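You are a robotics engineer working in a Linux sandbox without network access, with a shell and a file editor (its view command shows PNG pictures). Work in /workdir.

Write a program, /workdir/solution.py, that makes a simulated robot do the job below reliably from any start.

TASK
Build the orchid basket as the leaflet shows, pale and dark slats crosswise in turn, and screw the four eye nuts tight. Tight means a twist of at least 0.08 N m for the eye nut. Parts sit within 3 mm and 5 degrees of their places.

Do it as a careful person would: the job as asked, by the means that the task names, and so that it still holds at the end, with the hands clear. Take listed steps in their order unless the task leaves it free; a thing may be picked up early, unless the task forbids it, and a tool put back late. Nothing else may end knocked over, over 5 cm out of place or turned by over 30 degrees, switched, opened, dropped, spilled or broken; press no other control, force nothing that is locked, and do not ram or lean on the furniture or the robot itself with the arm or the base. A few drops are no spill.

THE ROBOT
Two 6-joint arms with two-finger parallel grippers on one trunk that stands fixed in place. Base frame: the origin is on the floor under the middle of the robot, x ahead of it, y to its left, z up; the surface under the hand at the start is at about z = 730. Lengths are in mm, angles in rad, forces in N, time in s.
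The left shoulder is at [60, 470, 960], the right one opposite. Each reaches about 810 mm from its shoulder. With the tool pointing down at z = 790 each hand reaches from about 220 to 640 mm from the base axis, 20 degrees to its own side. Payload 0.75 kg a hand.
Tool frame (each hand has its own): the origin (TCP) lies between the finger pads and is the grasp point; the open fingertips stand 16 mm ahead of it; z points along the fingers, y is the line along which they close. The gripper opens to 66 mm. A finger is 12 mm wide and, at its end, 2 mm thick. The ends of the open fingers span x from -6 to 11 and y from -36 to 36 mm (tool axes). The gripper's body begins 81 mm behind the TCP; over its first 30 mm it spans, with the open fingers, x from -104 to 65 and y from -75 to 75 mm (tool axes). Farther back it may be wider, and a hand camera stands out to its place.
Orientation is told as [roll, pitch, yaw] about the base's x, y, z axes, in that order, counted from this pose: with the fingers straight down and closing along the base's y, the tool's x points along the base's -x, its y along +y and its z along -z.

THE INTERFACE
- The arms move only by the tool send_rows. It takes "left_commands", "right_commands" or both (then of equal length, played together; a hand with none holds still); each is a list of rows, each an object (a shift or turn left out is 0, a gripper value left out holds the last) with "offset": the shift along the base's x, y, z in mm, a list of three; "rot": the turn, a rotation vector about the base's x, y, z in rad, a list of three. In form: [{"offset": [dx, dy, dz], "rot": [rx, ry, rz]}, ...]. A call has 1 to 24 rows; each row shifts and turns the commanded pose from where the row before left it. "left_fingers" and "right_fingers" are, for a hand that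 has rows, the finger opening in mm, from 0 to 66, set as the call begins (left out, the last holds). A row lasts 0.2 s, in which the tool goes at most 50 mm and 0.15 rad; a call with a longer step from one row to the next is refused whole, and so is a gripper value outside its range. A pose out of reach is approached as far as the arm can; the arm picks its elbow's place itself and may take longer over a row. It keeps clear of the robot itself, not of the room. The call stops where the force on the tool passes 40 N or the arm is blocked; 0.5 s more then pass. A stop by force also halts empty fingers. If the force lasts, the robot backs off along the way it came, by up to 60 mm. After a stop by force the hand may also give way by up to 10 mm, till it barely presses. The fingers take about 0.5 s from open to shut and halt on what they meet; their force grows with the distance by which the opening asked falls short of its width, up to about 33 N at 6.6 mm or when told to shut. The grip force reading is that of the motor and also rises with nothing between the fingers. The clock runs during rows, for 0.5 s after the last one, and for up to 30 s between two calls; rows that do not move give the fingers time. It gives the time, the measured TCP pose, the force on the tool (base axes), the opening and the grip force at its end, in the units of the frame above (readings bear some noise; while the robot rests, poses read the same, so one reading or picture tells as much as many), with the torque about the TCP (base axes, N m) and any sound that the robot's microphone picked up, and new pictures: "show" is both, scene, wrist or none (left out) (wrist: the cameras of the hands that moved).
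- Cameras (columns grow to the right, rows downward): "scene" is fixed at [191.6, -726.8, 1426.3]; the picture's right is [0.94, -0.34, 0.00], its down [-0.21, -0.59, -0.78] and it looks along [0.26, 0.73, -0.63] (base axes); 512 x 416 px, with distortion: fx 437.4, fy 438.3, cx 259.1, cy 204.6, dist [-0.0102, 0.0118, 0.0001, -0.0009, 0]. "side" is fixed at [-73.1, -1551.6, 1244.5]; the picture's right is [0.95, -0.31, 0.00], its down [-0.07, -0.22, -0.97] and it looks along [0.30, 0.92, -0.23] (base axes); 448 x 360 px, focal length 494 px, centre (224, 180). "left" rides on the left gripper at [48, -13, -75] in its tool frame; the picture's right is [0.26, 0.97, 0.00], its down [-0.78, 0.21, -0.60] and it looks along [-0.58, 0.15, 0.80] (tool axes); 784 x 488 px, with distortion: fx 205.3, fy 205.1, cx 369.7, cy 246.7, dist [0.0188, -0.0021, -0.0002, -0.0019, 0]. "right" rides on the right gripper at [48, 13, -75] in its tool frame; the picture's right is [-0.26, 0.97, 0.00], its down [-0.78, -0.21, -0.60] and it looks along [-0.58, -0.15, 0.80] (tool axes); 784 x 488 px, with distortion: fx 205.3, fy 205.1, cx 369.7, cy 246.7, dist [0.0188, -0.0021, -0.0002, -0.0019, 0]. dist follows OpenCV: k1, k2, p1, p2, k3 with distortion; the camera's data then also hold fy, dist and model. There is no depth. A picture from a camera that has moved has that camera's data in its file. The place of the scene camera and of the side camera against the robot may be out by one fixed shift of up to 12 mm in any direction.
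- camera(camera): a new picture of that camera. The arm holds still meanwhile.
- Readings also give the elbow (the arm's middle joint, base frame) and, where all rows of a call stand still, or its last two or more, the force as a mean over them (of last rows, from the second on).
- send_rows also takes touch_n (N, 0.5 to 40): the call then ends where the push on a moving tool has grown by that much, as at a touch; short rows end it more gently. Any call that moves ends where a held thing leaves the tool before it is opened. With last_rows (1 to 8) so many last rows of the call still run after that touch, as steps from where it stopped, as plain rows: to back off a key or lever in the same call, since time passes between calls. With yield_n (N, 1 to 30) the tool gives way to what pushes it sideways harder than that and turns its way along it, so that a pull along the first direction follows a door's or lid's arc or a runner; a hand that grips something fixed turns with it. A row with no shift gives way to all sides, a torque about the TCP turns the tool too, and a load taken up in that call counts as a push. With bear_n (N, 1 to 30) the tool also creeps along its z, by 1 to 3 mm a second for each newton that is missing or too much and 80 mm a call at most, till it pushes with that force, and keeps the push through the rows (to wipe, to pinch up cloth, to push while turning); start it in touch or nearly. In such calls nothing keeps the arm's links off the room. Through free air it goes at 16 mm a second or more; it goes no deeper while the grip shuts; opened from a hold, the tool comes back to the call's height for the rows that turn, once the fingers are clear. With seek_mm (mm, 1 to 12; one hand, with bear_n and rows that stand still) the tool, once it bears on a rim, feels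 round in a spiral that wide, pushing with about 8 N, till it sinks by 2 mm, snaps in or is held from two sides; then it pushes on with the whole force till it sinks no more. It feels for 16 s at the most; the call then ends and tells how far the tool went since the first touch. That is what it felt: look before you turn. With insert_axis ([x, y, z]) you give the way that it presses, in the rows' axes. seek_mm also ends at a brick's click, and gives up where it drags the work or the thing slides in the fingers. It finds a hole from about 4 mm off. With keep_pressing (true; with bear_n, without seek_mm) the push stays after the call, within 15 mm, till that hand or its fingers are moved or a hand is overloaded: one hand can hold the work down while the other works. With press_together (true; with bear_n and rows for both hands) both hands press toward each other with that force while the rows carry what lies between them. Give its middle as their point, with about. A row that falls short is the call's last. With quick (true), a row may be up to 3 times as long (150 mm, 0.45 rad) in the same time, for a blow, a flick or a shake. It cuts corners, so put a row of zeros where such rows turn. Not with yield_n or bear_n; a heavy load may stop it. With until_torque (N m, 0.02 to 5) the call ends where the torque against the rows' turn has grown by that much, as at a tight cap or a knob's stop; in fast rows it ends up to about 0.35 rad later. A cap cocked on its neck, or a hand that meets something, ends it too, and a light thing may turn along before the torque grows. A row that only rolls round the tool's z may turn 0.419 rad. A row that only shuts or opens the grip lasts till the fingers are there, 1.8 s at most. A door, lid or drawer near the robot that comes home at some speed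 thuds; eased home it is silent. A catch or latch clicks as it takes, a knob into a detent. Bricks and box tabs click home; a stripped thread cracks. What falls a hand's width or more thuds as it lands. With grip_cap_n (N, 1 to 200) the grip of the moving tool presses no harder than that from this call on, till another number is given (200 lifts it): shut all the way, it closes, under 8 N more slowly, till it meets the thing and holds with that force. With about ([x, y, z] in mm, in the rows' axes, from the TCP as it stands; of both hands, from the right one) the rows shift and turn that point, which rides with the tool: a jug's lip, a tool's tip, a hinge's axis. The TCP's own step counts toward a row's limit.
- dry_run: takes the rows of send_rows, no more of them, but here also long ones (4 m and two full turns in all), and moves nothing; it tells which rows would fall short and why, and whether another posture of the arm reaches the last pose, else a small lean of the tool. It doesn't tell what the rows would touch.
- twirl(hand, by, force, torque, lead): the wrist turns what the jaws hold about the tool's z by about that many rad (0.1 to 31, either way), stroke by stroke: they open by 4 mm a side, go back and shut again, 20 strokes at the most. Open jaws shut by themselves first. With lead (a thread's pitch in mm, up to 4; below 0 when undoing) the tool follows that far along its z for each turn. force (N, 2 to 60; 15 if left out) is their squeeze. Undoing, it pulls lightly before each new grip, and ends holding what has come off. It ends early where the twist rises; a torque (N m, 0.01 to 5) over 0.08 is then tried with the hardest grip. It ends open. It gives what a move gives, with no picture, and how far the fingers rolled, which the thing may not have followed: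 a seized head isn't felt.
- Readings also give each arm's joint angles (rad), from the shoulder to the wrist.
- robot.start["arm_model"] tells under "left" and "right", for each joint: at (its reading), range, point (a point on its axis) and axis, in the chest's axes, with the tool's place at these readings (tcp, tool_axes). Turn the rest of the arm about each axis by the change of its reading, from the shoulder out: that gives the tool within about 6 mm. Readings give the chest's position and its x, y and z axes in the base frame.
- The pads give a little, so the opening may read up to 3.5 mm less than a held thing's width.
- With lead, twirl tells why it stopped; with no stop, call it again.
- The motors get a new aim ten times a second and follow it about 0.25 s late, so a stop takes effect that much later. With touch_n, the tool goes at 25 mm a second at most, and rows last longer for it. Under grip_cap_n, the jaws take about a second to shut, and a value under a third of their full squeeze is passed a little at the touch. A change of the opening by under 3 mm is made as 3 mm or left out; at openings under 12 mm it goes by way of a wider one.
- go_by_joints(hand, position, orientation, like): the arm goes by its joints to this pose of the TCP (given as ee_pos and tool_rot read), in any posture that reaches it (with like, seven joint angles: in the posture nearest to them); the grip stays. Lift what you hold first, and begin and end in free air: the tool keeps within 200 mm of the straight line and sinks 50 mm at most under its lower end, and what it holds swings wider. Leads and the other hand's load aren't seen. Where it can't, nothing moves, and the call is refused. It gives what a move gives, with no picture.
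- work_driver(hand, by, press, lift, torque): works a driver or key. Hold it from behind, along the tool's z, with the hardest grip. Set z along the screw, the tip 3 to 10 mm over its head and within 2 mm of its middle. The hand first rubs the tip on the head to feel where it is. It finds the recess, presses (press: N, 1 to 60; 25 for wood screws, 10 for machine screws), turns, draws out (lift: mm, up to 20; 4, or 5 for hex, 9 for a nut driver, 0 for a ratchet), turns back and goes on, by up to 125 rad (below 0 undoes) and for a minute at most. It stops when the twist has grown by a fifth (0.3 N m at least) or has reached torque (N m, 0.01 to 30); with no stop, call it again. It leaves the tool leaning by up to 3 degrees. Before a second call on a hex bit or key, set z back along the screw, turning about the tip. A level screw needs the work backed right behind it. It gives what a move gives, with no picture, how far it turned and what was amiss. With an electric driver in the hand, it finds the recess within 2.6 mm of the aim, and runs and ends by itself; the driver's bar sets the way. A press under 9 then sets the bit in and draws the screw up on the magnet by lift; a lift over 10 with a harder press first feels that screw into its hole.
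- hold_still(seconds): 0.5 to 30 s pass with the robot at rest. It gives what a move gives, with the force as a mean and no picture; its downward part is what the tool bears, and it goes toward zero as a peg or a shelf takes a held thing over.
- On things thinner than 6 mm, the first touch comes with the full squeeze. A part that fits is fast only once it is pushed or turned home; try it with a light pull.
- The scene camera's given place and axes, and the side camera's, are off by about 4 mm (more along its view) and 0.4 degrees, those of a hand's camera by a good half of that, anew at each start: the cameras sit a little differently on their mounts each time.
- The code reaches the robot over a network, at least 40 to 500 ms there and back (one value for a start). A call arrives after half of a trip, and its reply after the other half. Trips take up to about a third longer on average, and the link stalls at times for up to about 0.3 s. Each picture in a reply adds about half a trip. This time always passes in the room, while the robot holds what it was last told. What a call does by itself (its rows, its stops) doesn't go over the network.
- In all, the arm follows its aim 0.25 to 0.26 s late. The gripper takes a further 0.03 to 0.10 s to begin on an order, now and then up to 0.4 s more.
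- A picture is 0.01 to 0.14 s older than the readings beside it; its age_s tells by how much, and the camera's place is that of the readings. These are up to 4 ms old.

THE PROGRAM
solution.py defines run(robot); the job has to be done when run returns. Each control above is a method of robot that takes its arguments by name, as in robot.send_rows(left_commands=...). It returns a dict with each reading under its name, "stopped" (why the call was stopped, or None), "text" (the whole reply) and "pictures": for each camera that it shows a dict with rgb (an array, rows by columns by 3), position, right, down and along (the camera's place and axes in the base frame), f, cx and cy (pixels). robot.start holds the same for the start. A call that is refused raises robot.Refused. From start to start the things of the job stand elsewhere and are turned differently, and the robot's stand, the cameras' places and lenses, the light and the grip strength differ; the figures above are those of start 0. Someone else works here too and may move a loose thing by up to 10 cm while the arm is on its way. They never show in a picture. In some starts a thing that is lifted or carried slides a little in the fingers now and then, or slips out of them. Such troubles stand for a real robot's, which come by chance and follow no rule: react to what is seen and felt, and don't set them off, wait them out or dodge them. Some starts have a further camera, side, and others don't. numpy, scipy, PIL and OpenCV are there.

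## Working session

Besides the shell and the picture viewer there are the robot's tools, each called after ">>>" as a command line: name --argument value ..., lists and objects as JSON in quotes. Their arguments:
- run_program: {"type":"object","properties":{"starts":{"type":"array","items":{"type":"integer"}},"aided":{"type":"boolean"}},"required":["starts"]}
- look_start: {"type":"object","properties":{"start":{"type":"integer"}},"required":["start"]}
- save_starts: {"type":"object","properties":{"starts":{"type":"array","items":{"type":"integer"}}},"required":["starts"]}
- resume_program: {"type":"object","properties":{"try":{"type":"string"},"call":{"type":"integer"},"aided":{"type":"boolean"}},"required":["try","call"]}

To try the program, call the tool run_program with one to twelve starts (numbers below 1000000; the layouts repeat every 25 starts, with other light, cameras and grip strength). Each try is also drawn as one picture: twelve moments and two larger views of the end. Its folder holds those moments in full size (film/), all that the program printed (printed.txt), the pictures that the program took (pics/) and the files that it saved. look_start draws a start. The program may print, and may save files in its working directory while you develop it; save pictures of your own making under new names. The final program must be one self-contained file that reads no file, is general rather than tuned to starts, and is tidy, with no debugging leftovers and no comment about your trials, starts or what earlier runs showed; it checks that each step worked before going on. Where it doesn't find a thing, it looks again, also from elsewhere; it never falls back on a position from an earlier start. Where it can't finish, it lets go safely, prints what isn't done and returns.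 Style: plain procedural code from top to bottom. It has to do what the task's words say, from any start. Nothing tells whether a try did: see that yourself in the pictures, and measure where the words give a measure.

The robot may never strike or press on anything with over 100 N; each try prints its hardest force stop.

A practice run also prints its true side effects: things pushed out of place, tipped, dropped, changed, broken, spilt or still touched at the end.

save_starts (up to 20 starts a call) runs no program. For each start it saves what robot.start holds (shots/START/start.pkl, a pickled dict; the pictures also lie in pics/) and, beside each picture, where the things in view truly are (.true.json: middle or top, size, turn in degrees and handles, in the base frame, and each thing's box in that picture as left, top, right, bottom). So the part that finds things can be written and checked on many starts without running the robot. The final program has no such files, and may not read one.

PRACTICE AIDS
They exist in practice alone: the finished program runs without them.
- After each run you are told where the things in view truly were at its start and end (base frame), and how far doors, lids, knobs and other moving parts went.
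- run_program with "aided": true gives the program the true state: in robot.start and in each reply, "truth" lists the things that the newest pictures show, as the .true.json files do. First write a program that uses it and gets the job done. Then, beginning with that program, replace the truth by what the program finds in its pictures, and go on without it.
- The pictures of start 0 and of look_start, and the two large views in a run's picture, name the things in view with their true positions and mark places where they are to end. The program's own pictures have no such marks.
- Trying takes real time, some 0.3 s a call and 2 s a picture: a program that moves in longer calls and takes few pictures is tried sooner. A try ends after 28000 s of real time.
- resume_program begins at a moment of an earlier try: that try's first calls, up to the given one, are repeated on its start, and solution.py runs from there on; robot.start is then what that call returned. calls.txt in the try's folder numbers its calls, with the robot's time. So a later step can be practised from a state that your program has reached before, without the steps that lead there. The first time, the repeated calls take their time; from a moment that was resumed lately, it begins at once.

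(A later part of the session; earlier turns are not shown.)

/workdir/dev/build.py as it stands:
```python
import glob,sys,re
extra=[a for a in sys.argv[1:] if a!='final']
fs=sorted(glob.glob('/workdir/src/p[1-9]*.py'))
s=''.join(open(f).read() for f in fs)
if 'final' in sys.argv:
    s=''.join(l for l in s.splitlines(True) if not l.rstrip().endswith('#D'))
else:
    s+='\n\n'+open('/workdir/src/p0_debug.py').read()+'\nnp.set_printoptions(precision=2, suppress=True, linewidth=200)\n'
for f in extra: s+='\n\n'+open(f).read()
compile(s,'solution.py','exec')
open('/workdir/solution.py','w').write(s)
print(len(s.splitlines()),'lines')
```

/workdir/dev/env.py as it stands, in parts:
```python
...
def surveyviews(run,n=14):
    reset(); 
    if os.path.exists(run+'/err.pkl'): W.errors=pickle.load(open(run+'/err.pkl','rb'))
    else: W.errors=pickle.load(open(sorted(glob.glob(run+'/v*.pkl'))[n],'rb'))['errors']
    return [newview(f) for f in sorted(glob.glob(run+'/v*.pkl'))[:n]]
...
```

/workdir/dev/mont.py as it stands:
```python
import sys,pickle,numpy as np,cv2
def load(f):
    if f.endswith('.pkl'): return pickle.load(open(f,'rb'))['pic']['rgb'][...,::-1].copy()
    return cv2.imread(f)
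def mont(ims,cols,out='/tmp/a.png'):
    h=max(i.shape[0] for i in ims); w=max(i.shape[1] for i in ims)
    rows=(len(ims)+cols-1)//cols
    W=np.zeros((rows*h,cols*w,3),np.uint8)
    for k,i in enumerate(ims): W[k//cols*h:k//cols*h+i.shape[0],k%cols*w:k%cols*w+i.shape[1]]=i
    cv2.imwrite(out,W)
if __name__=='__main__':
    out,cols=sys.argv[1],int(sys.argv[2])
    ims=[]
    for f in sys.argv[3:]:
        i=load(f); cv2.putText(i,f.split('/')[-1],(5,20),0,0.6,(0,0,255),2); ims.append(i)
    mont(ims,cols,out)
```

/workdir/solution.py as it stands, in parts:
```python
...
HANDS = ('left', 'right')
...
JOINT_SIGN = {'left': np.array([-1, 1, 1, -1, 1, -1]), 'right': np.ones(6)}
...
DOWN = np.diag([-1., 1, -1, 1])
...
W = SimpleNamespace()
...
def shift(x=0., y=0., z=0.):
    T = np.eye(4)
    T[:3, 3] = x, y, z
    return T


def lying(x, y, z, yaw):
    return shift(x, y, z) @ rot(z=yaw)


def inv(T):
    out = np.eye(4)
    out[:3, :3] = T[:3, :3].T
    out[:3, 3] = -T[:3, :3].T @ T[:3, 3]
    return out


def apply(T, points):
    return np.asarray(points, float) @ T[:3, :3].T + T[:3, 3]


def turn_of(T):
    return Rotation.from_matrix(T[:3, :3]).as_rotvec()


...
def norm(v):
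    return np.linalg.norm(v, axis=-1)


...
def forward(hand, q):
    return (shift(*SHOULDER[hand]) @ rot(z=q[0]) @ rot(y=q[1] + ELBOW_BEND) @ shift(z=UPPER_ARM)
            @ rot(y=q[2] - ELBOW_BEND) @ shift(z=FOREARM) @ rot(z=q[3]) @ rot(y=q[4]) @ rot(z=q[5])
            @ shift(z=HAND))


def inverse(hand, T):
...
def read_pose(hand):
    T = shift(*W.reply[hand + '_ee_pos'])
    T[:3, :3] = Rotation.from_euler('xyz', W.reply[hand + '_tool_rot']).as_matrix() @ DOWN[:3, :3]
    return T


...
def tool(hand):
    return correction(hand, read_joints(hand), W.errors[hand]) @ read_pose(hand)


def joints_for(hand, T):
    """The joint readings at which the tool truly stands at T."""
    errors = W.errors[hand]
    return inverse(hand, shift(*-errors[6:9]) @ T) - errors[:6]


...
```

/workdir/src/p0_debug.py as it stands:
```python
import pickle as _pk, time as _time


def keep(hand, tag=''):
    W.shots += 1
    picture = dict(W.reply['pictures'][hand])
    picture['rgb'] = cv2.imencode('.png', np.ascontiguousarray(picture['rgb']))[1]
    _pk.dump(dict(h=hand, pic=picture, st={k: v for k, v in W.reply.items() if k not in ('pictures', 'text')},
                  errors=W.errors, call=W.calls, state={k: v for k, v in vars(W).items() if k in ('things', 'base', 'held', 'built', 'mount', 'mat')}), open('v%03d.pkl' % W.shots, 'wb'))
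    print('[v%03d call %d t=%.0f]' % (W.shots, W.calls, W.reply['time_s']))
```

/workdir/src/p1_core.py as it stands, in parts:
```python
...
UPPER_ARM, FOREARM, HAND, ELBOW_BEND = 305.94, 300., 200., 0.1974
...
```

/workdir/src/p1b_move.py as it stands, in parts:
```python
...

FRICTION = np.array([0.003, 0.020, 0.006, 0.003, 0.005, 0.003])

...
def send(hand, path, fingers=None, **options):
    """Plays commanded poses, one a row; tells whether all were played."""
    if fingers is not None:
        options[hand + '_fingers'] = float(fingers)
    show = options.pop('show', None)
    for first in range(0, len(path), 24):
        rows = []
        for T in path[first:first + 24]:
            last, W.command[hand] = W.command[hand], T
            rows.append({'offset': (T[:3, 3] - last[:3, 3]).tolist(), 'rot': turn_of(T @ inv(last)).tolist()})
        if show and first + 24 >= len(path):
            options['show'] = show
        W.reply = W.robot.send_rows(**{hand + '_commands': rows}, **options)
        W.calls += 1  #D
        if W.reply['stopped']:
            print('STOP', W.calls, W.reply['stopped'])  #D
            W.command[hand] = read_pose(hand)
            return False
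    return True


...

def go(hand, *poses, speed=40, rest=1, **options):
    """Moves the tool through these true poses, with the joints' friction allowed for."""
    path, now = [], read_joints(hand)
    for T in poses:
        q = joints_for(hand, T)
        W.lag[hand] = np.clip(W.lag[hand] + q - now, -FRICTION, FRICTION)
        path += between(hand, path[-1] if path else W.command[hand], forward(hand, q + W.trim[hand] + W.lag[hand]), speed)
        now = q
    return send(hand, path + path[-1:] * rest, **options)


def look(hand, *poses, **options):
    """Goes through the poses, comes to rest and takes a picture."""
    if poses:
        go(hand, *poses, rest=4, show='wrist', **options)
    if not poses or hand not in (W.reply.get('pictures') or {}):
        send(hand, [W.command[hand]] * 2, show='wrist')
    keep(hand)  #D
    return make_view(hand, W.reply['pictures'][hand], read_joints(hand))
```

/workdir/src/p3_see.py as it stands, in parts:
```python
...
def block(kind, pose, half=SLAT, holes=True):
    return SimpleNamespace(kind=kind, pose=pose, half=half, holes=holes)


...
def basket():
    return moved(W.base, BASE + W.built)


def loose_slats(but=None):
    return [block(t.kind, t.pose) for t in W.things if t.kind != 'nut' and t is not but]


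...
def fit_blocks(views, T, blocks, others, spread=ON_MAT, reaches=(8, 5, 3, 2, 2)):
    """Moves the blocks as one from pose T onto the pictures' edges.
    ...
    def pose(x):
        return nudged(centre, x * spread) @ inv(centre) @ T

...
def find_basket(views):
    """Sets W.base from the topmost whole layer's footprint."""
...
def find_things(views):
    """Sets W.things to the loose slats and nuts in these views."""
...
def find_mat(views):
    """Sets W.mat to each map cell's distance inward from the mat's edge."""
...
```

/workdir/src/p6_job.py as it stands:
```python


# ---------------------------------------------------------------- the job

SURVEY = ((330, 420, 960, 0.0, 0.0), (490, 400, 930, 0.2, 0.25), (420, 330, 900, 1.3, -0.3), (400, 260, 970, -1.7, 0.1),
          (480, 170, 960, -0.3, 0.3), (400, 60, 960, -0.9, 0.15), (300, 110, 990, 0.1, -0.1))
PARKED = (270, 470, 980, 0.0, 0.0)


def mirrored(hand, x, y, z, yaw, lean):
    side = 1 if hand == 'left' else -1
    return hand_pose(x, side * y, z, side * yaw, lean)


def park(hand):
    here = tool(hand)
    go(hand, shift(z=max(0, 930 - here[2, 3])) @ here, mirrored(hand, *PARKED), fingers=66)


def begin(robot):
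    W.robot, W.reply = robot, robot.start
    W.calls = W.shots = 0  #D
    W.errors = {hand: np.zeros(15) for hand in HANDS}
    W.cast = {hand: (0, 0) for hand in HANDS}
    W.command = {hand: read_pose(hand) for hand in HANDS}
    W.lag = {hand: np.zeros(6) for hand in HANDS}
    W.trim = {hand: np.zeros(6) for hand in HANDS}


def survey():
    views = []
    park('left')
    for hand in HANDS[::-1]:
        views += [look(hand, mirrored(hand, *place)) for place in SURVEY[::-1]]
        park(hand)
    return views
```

View /tmp/a.png

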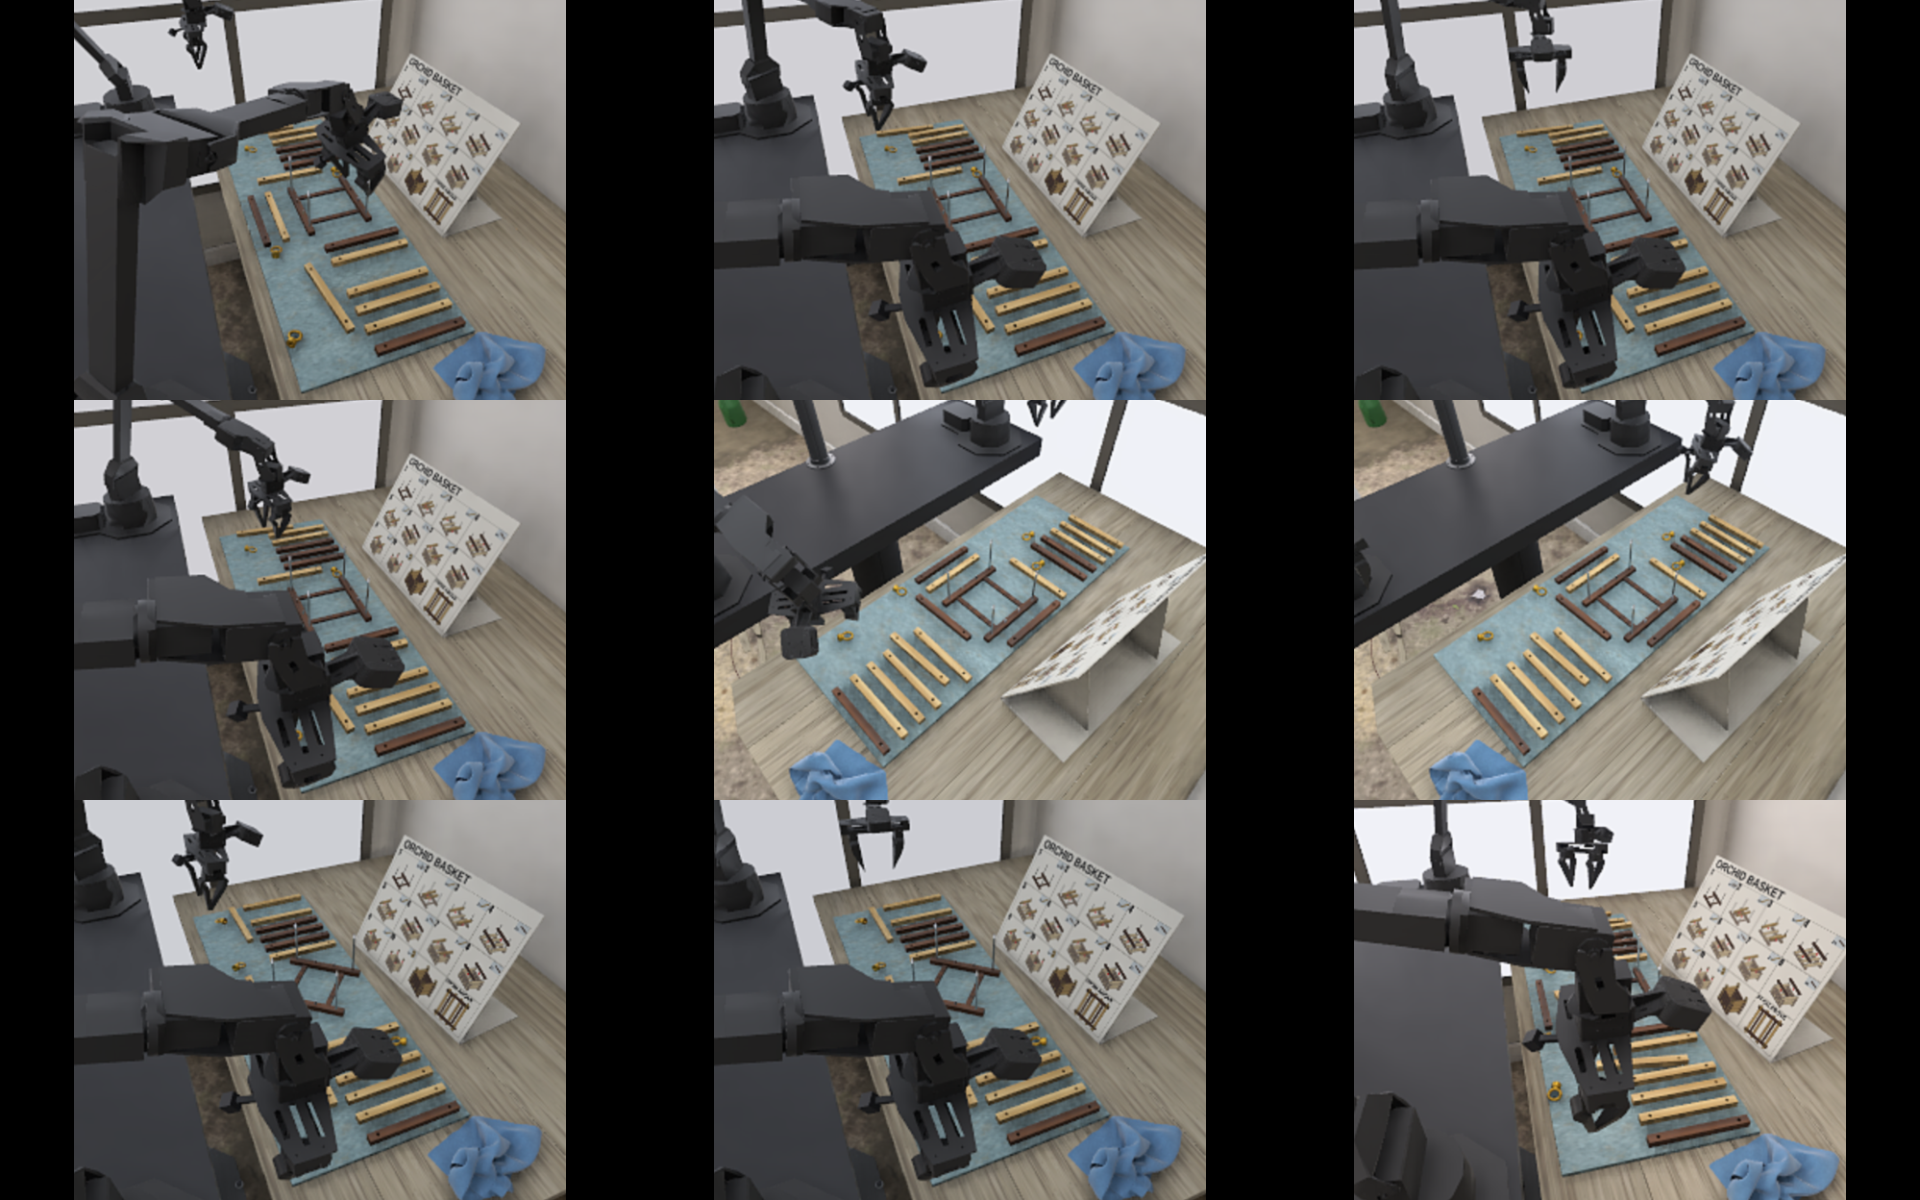

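```bash
cd /workdir; python3 - <<'E'
s=open('src/p1b_move.py').read()
s=s.replace("FRICTION = np.array([0.003, 0.020, 0.006, 0.003, 0.005, 0.003])","FRICTION = np.array([0.003, 0.012, 0.006, 0.003, 0.005, 0.003])\nSAG = np.array([0, 0.012, 0.006, 0, -0.002, 0])\nRUN_UP = np.array([0.01, -0.045, -0.02, -0.015, 0.05, 0.02])")
s=s.replace("q + W.trim[hand] + W.lag[hand]","q - SAG + W.lag[hand]")
s=s.replace('''def look(hand''','''def hop(hand, q):
    """A short move by the joints to these commanded angles, which repeats far better than rows do."""
    T = forward(hand, q)
    angles = Rotation.from_matrix(T[:3, :3] @ DOWN[:3, :3]).as_euler('xyz')
    W.calls += 1  #D
    W.reply = W.robot.go_by_joints(hand=hand, position=T[:3, 3].tolist(), orientation=angles.tolist(),
                                   like=np.insert(q * JOINT_SIGN[hand], 2, 0).tolist())
    if W.reply['stopped']: print('STOP hop', W.calls, W.reply['stopped'])  #D
    W.command[hand] = read_pose(hand) if W.reply['stopped'] else T


def step_to(hand, T):
    """A short move on from where the tool has settled."""
    hop(hand, joints_for(hand, T) + W.trim[hand])


def settle(hand, T, tolerance, points=((0, 0, 0),)):
    """Brings these points of the tool over their places at T, always by the same run-up from above."""
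    q = joints_for(hand, T)
    for attempt in range(7):
        hop(hand, q + W.trim[hand] + RUN_UP)
        hop(hand, q + W.trim[hand])
        gap = apply(tool(hand), points) - apply(T, points)
        error = inverse(hand, read_pose(hand)) - q
        print('  settle', gap.ravel(), error * 1000)  #D
        if norm(gap[:, :2]).max() < tolerance * (1 + 0.2 * attempt) and np.abs(gap[:, 2]).max() < 1.5:
            break
        W.trim[hand] = W.trim[hand] - np.clip(error, -0.03, 0.03) * (0.6 if attempt else 1)
    W.lag[hand] = -FRICTION * np.sign(RUN_UP)


def set_fingers(hand, width, **options):
    send(hand, [W.command[hand]] * 2, fingers=width, **options)
    return W.reply[hand + '_grip_width']


def look(hand''')
s=s.replace("        W.calls += 1  #D\n        if W.reply['stopped']:","        W.calls += 1  #D\n        if W.reply['stopped']:")
s=s.replace("    return send(hand, path + path[-1:] * rest, **options)","    done = send(hand, path + path[-1:] * rest, **options)\n    print('  go', hand, q, W.lag[hand] * 1000, (inverse(hand, read_pose(hand)) - q) * 1000, tool(hand)[:3, 3] - T[:3, 3])  #D\n    return done")
open('src/p1b_move.py','w').write(s)
s=open('src/p6_job.py').read()
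s=s.replace("    W.trim = {hand: np.zeros(6) for hand in HANDS}\n","    W.trim = {hand: np.zeros(6) for hand in HANDS}\n    W.built = []\n    for hand in HANDS:\n        hop(hand, inverse(hand, shift(z=10) @ read_pose(hand)))\n")
open('src/p6_job.py','w').write(s)
E
cat > dev/state.py <<'E'
# writes a literal state for experiments:  python3 dev/state.py RUN > file
exec(open('/workdir/dev/env.py').read())
import io,contextlib
vs=surveyviews(sys.argv[1]); W.built=[]
with contextlib.redirect_stdout(io.StringIO()): find_basket(vs); find_things(vs); find_mat(vs)
print('def preload():\n    import pickle\n    vars(W).update(pickle.loads(%r))'%pickle.dumps({k:getattr(W,k) for k in('errors','cast','base','things','mat')}))
E
python3 dev/state.py runs/008_start9 > dev/s9.py
cat > dev/e3.py <<'E'
def F(h): return np.array(W.reply[h+'_force']),np.array(W.reply[h+'_torque']),W.reply[h+'_grip_width'],W.reply[h+'_finger_force']
def rel(A,B): D=inv(B)@A; return np.r_[D[:3,3],turn_of(D)*1000]
def run(robot):
    begin(robot); preload(); h='left'; park('right')
    t=min(W.things,key=lambda t:norm(t.pose[:2,3]-[470,176]))
    G=shift(-27,0,11)@DOWN
    v=look(h,shift(z=135)@t.pose@G,fingers=30)
    T,met,d=fit_blocks([v],t.pose,[block('pale',shift())],basket()+loose_slats(t)); print('slat',rel(T,t.pose),met,d); t.pose=T
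    go(h,shift(z=20)@T@G); settle(h,shift(z=16)@T@G,1.0); step_to(h,T@G); print('down',rel(tool(h),T@G),F(h))
    set_fingers(h,0); print('closed',rel(tool(h),T@G),F(h))
    held=inv(tool(h))@T
    v=look(h,shift(z=35)@T@G); print(F(h))
    A,met,d=fit_blocks([v],tool(h)@held,[block('pale',shift())],basket()+loose_slats(t),np.array([3,3,3,.02,.05,.02])); print('in hand',rel(A,tool(h)@held),met,d)
    held=inv(tool(h))@A; W.things.remove(t); print('held',rel(held,inv(G)))
    go(h,shift(z=135)@T@G)
    wall=lambda z:W.base@lying(72,0,z,-np.pi/2)
    print(wall(0))
    for off in [(0,0),(0,1),(0,-1.5),(1.5,0),(0,2),(-2,0),(0,-2.5),(0,0)]:
        v=look(h,shift(0,-22,0)@wall(150)@inv(held))
        A,met,d=fit_blocks([v],tool(h)@held,[block('pale',shift())],basket()+loose_slats(),np.array([3,1,3,.01,.05,.01]),(5,3,2,2)); print('in hand',rel(A,tool(h)@held),met,d)
        held=inv(tool(h))@A
        B,met,d=fit_blocks([v],W.base,BASE,loose_slats()+[block('pale',A)]); print('base',rel(B,W.base),met,d); W.base=B
        S=lambda z:shift(*off,0)@wall(z)@inv(held)
        settle(h,S(119+7+4),0.4,apply(held,[[-72,0,0],[72,0,0]]))
        step_to(h,S(119+7-3)); print('OFF',off,'down',apply(inv(wall(126))@tool(h)@held,[[-72,0,0],[72,0,0]]).ravel(),F(h))
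        step_to(h,S(119+7-9)); print('OFF',off,'down',apply(inv(wall(126))@tool(h)@held,[[-72,0,0],[72,0,0]]).ravel(),F(h))
        v=look(h)
        A,met,d=fit_blocks([v],tool(h)@held,[block('pale',shift())],basket()+loose_slats(),np.array([3,1,3,.01,.05,.01]),(5,3,2,2)); print('in hand',rel(A,tool(h)@held),met,d)
        B,met,d=fit_blocks([v],W.base,BASE,loose_slats()+[block('pale',A)]); print('base',rel(B,W.base),met,d)
        if off==(0,0) and W.shots>5: break
        go(h,S(150))
    for z in (100,80,60,45,35,25):
        go(h,S(z),touch_n=12); print(z,apply(inv(wall(z))@tool(h)@held,[[-72,0,0],[72,0,0]]).ravel(),F(h))
        if W.reply['stopped']: break
    look(h); set_fingers(h,30); look(h); look(h,S(160))
E
python3 dev/build.py dev/s9.py dev/e3.py
cp solution.py /tmp/e3.py
```

```text
810 lines
```

>>> run_program --starts '[9]'

```text
start 9: the program crashed; ended at 19 s after 12 calls; force stops 0; side effects: basket slat is still touched; picture: runs/010_start9/film.png
truly, at the start (base frame, mm): basket base middle [440.0, 30.0, 798.0], turned -90.0 degrees; pale slat middle [470.0, 175.0, 746.0], turned 0.0 degrees; pale slat middle [427.0, -206.0, 746.0], turned -8.0 degrees; pale slat middle [484.0, 358.0, 746.0], turned 4.0 degrees; pale slat middle [318.0, -23.0, 746.0], turned 101.0 degrees; dark slat middle [470.0, -115.0, 746.0], turned 0.0 degrees; dark slat middle [470.0, 307.0, 746.0], turned 0.0 degrees; pale slat middle [470.0, -159.0, 746.0], turned 0.0 degrees; pale slat middle [470.0, 395.0, 746.0], turned 0.0 degrees; dark slat middle [263.0, 30.0, 746.0], turned -90.0 degrees; dark slat middle [470.0, 263.0, 746.0], turned 0.0 degrees; pale slat middle [470.0, -291.0, 746.0], turned 0.0 degrees; pale slat middle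 [442.0, 439.0, 746.0], turned -173.0 degrees; dark slat middle [470.0, 219.0, 746.0], turned 0.0 degrees; dark slat middle [470.0, -379.0, 746.0], turned 0.0 degrees; pale slat middle [470.0, -247.0, 746.0], turned 0.0 degrees
truly, at the end (base frame, mm): basket base middle [440.0, 30.0, 798.0], turned -90.0 degrees; pale slat middle [466.0, 177.0, 769.0], turned 0.0 degrees; pale slat middle [427.0, -206.0, 746.0], turned -8.0 degrees; pale slat middle [484.0, 358.0, 746.0], turned 4.0 degrees; pale slat middle [318.0, -23.0, 746.0], turned 101.0 degrees; dark slat middle [470.0, -115.0, 746.0], turned 0.0 degrees; dark slat middle [470.0, 307.0, 746.0], turned 0.0 degrees; pale slat middle [470.0, -159.0, 746.0], turned 0.0 degrees; pale slat middle [470.0, 395.0, 746.0], turned 0.0 degrees; dark slat middle [263.0, 30.0, 746.0], turned -90.0 degrees; dark slat middle [470.0, 263.0, 746.0], turned 0.0 degrees; pale slat middle [470.0, -291.0, 746.0], turned 0.0 degrees; pale slat middle [442.0, 439.0, 746.0], turned -173.0 degrees; dark slat middle [470.0, 219.0, 746.0], turned 0.0 degrees; dark slat middle [470.0, -379.0, 746.0], turned 0.0 degrees; pale slat middle [470.0, -247.0, 746.0], turned 0.0 degrees
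  go right [ 0.02 -0.47  2.3  -0.03  1.31  0.01] [ -3. -12.   6.  -3.  -5.  -3.] [-5.67 -2.05 -5.22 -3.12  4.2  -7.42] [ 0.58 -1.78  1.96]
  go left [-0.66  0.52  1.38  0.01  1.25 -0.7 ] [ 3. 12.  6.  3. -5.  3.] [-0.24 11.24  5.08  1.24  5.89  6.54] [-2.77  2.29 -6.84]
[v001 call 4 t=9]
slat [-0.15  0.27 -0.06 -0.02  0.4  -1.05] 1.0 [0.1  0.06 0.1  0.   0.   0.  ]
  go left [-0.66  0.71  1.48  0.01  0.97 -0.7 ] [ 3.   12.    6.    2.68 -5.   -1.84] [-0.12  5.07  2.06  2.42 -1.51  4.87] [-0.93  1.15 -2.97]
  settle [ 0.04  1.5  -1.65] [ 2.62  3.06  0.68 -0.41  0.    2.18]
  settle [-0.83  0.38 -0.45] [-0.32  0.55  0.76 -0.44  2.44  1.28]
down [ 2.15  1.01  0.53 -5.86  8.19  1.09] (array([-1.1,  1.7,  5.2]), array([0.1 , 0.26, 0.02]), 29.9, 0.1)
closed [ 0.77 -0.09  0.62 -0.1   3.1   1.04] (array([ 2.7, -1.9,  8.4]), array([0.03, 0.33, 0.03]), 14.8, 32.2)
  go left [-0.66  0.68  1.47  0.01  1.   -0.7 ] [ -2.95 -12.     3.68   3.     5.    -3.  ] [-1.57 25.09  1.8   0.58  5.17 -0.91] [ -5.31   3.27 -12.52]
[v002 call 12 t=19]
(array([ 0.3, -0.3, -6.6]), array([-0.15, -0.26,  0.04]), 14.8, 33.8)
in hand [ 0.03 -0.31  0.67 24.39 -8.47  0.14] 0.9038461538461539 [0.05 0.04 0.14 0.01 0.   0.  ]
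Traceback (most recent call last):
  File "solution.py", line 789, in run
    held=inv(tool(h))@A; W.things.remove(t); print('held',rel(held,inv(G)))
                         ~~~~~~~~~~~~~~~^^^
ValueError: The truth value of an array with more than one element is ambiguous. Use a.any() or a.all()
```

```bash
cd /workdir; cat runs/010_start9/printed.txt
```

```text
  go right [ 0.02 -0.47  2.3  -0.03  1.31  0.01] [ -3. -12.   6.  -3.  -5.  -3.] [-5.67 -2.05 -5.22 -3.12  4.2  -7.42] [ 0.58 -1.78  1.96]
  go left [-0.66  0.52  1.38  0.01  1.25 -0.7 ] [ 3. 12.  6.  3. -5.  3.] [-0.24 11.24  5.08  1.24  5.89  6.54] [-2.77  2.29 -6.84]
[v001 call 4 t=9]
slat [-0.15  0.27 -0.06 -0.02  0.4  -1.05] 1.0 [0.1  0.06 0.1  0.   0.   0.  ]
  go left [-0.66  0.71  1.48  0.01  0.97 -0.7 ] [ 3.   12.    6.    2.68 -5.   -1.84] [-0.12  5.07  2.06  2.42 -1.51  4.87] [-0.93  1.15 -2.97]
  settle [ 0.04  1.5  -1.65] [ 2.62  3.06  0.68 -0.41  0.    2.18]
  settle [-0.83  0.38 -0.45] [-0.32  0.55  0.76 -0.44  2.44  1.28]
down [ 2.15  1.01  0.53 -5.86  8.19  1.09] (array([-1.1,  1.7,  5.2]), array([0.1 , 0.26, 0.02]), 29.9, 0.1)
closed [ 0.77 -0.09  0.62 -0.1   3.1   1.04] (array([ 2.7, -1.9,  8.4]), array([0.03, 0.33, 0.03]), 14.8, 32.2)
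  go left [-0.66  0.68  1.47  0.01  1.   -0.7 ] [ -2.95 -12.     3.68   3.     5.    -3.  ] [-1.57 25.09  1.8   0.58  5.17 -0.91] [ -5.31   3.27 -12.52]
[v002 call 12 t=19]
(array([ 0.3, -0.3, -6.6]), array([-0.15, -0.26,  0.04]), 14.8, 33.8)
in hand [ 0.03 -0.31  0.67 24.39 -8.47  0.14] 0.9038461538461539 [0.05 0.04 0.14 0.01 0.   0.  ]
Traceback (most recent call last):
  File "solution.py", line 789, in run
    held=inv(tool(h))@A; W.things.remove(t); print('held',rel(held,inv(G)))
                         ~~~~~~~~~~~~~~~^^^
ValueError: The truth value of an array with more than one element is ambiguous. Use a.any() or a.all()
```

```bash
cd /workdir; python3 - <<'E'
s=open('src/p1b_move.py').read()
s=s.replace("FRICTION = np.array([0.003, 0.012, 0.006, 0.003, 0.005, 0.003])\nSAG = np.array([0, 0.012, 0.006, 0, -0.002, 0])\n","FRICTION = np.array([0.003, 0.021, 0.006, 0.003, 0.005, 0.003])\n")
s=s.replace("q - SAG + W.lag[hand]","q - sag(q) + W.lag[hand]")
s=s.replace("def go(hand,",'''def sag(q):
    """How far gravity pulls the joints off their command."""
    forearm = np.sin(q[1] + q[2])
    return np.array([0, 0.024 * np.sin(q[1] + ELBOW_BEND) + 0.011 * forearm, 0.008 * forearm, 0, 0, 0])


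def go(hand,''')
open('src/p1b_move.py','w').write(s)
E
sed -i 's/W.things.remove(t)/W.things=[u for u in W.things if u is not t]/; s/\[3,3,3,.02,.05,.02\]/[3,3,3,.005,.05,.02]/; s/\[3,1,3,.01,.05,.01\]/[3,1,3,.003,.05,.01]/g' dev/e3.py; python3 dev/build.py dev/s9.py dev/e3.py
```

```text
815 lines
```

>>> run_program --starts '[9]'

```text
start 9: the program ran to its end; ended at 126 s after 105 calls; force stops 0; side effects: none; picture: runs/011_start9/film.png
truly, at the start (base frame, mm): basket base middle [440.0, 30.0, 798.0], turned -90.0 degrees; pale slat middle [470.0, 175.0, 746.0], turned 0.0 degrees; pale slat middle [427.0, -206.0, 746.0], turned -8.0 degrees; pale slat middle [484.0, 358.0, 746.0], turned 4.0 degrees; pale slat middle [318.0, -23.0, 746.0], turned 101.0 degrees; dark slat middle [470.0, -115.0, 746.0], turned 0.0 degrees; dark slat middle [470.0, 307.0, 746.0], turned 0.0 degrees; pale slat middle [470.0, -159.0, 746.0], turned 0.0 degrees; pale slat middle [470.0, 395.0, 746.0], turned 0.0 degrees; dark slat middle [263.0, 30.0, 746.0], turned -90.0 degrees; dark slat middle [470.0, 263.0, 746.0], turned 0.0 degrees; pale slat middle [470.0, -291.0, 746.0], turned 0.0 degrees; pale slat middle [442.0, 439.0, 746.0], turned -173.0 degrees; dark slat middle [470.0, 219.0, 746.0], turned 0.0 degrees; dark slat middle [470.0, -379.0, 746.0], turned 0.0 degrees; pale slat middle [470.0, -247.0, 746.0], turned 0.0 degrees
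truly, at the end (base frame, mm): basket base middle [432.0, 35.0, 798.0], turned -89.0 degrees; pale slat middle [431.0, 107.0, 760.0], turned 1.0 degrees; pale slat middle [427.0, -206.0, 746.0], turned -8.0 degrees; pale slat middle [484.0, 358.0, 746.0], turned 4.0 degrees; pale slat middle [318.0, -23.0, 746.0], turned 101.0 degrees; dark slat middle [470.0, -115.0, 746.0], turned 0.0 degrees; dark slat middle [470.0, 307.0, 746.0], turned 0.0 degrees; pale slat middle [470.0, -159.0, 746.0], turned 0.0 degrees; pale slat middle [470.0, 395.0, 746.0], turned 0.0 degrees; dark slat middle [263.0, 30.0, 746.0], turned -90.0 degrees; dark slat middle [470.0, 263.0, 746.0], turned 0.0 degrees; pale slat middle [470.0, -291.0, 746.0], turned 0.0 degrees; pale slat middle [442.0, 439.0, 746.0], turned -173.0 degrees; dark slat middle [470.0, 219.0, 746.0], turned 0.0 degrees; dark slat middle [470.0, -379.0, 746.0], turned 0.0 degrees; pale slat middle [470.0, -247.0, 746.0], turned 0.0 degrees
55  0.02 -0.03  0.55  0.11  0.69] [-0.27 -2.23  3.36  2.85 -5.73 -1.97]
OFF (0, -2.5) down [-71.9   -2.75  -0.6   72.1   -2.79   0.43] (array([ 2.2, -1.5,  9. ]), array([ 0.27,  0.48, -0.01]), 14.8, 32.8)
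OFF (0, -2.5) down [-71.69  -2.92  -0.91  72.3   -3.12   0.56] (array([ 1.3, -2.1, 19.5]), array([0.37, 0.53, 0.03]), 14.8, 33.1)
[v016 call 87 t=104]
in hand [-0.09  0.23 -0.1   2.   17.07 -2.66] 0.900990099009901 [0.04 0.04 0.12 0.   0.   0.  ]
base [ 0.45  0.1   0.07  0.14  0.16 -0.3 ] 0.9411764705882353 [0.06 0.05 0.09 0.   0.   0.  ]
  go left [-0.82  0.54  1.32  0.03  1.25 -0.9 ] [-1.28 -3.18 -6.   -1.5   5.    0.23] [-2.09 12.57  4.12  3.72  2.33 -3.8 ] [-1.97  1.65 -7.49]
  go left [-0.85  0.59  1.23  0.03  1.29 -0.92] [-3. 21. -6. -3.  5. -3.] [ 0.14 -8.04  8.36 -3.47 -0.4   1.34] [-1.6   0.93  1.65]
[v017 call 89 t=107]
in hand [-0.19  0.21 -0.22  1.44 12.82 -2.36] 0.912621359223301 [0.04 0.04 0.13 0.   0.   0.  ]
base [ 0.22  0.25 -0.03  0.02 -0.34  1.17] 0.9197080291970803 [0.07 0.07 0.09 0.   0.   0.  ]
  settle [ 0.24  0.    0.3   0.25 -0.41  0.19] [ 1.1  -0.35 -0.37 -2.45 -0.64  4.89]
  settle [-0.34 -0.28  0.12 -0.36  0.6   0.26] [-0.95 -1.4   1.89  1.04 -1.13 -7.5 ]
  settle [0.26 0.32 0.42 0.25 0.63 0.58] [ 0.57 -1.49  0.96  0.81 -0.31 -1.87]
  settle [-0.23 -0.53  0.06 -0.24 -0.06  0.33] [-2.39  0.88 -2.06  3.79  2.25 -6.93]
OFF (0, 0) down [-71.95  -0.83  -0.56  72.05  -0.65   0.16] (array([ 3.1, -2.3,  9.8]), array([0.24, 0.5 , 0.05]), 14.8, 33.1)
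OFF (0, 0) down [-71.31  -1.45  -3.86  72.68  -0.26  -2.4 ] (array([ 3.1, -0.1, 11.3]), array([0.28, 0.46, 0.15]), 14.8, 32.9)
[v018 call 100 t=118]
in hand [  0.64  -1.07   1.65   0.31  49.48 -17.63] 0.6521739130434783 [0.04 0.07 0.16 0.   0.   0.  ]
base [-0.33 -0.07  0.08 -0.02  0.13 -5.64] 0.9477124183006536 [0.06 0.05 0.09 0.   0.   0.  ]
STOP 101 stopped in row 2 (left hand): the force on the tool changed by as much as was asked; the commanded pose now lies on the row's line, as far along as the tool got
  go left [-0.82  0.6   1.41  0.04  1.1  -0.91] [-0.04 21.    6.   -2.27 -5.    3.  ] [ -1.95 -32.41 -16.74   6.35  27.67  -4.61] [ 2.47 -2.28 20.7 ]
100 [-69.45  -2.45  19.9   74.53  -2.32  22.59] (array([-4.7,  3.8, -2. ]), array([-0.24, -0.33, -0.05]), 14.8, 33.2)
[v019 call 102 t=121]
[v020 call 104 t=124]
  go left [-0.82  0.52  1.33  0.03  1.26 -0.9 ] [  2.91 -21.    -6.    -3.     5.     3.  ] [ -1.74 -13.29 -22.78   1.64  14.18  -6.13] [ 2.5  -3.47 13.34]
[v021 call 105 t=126]
```

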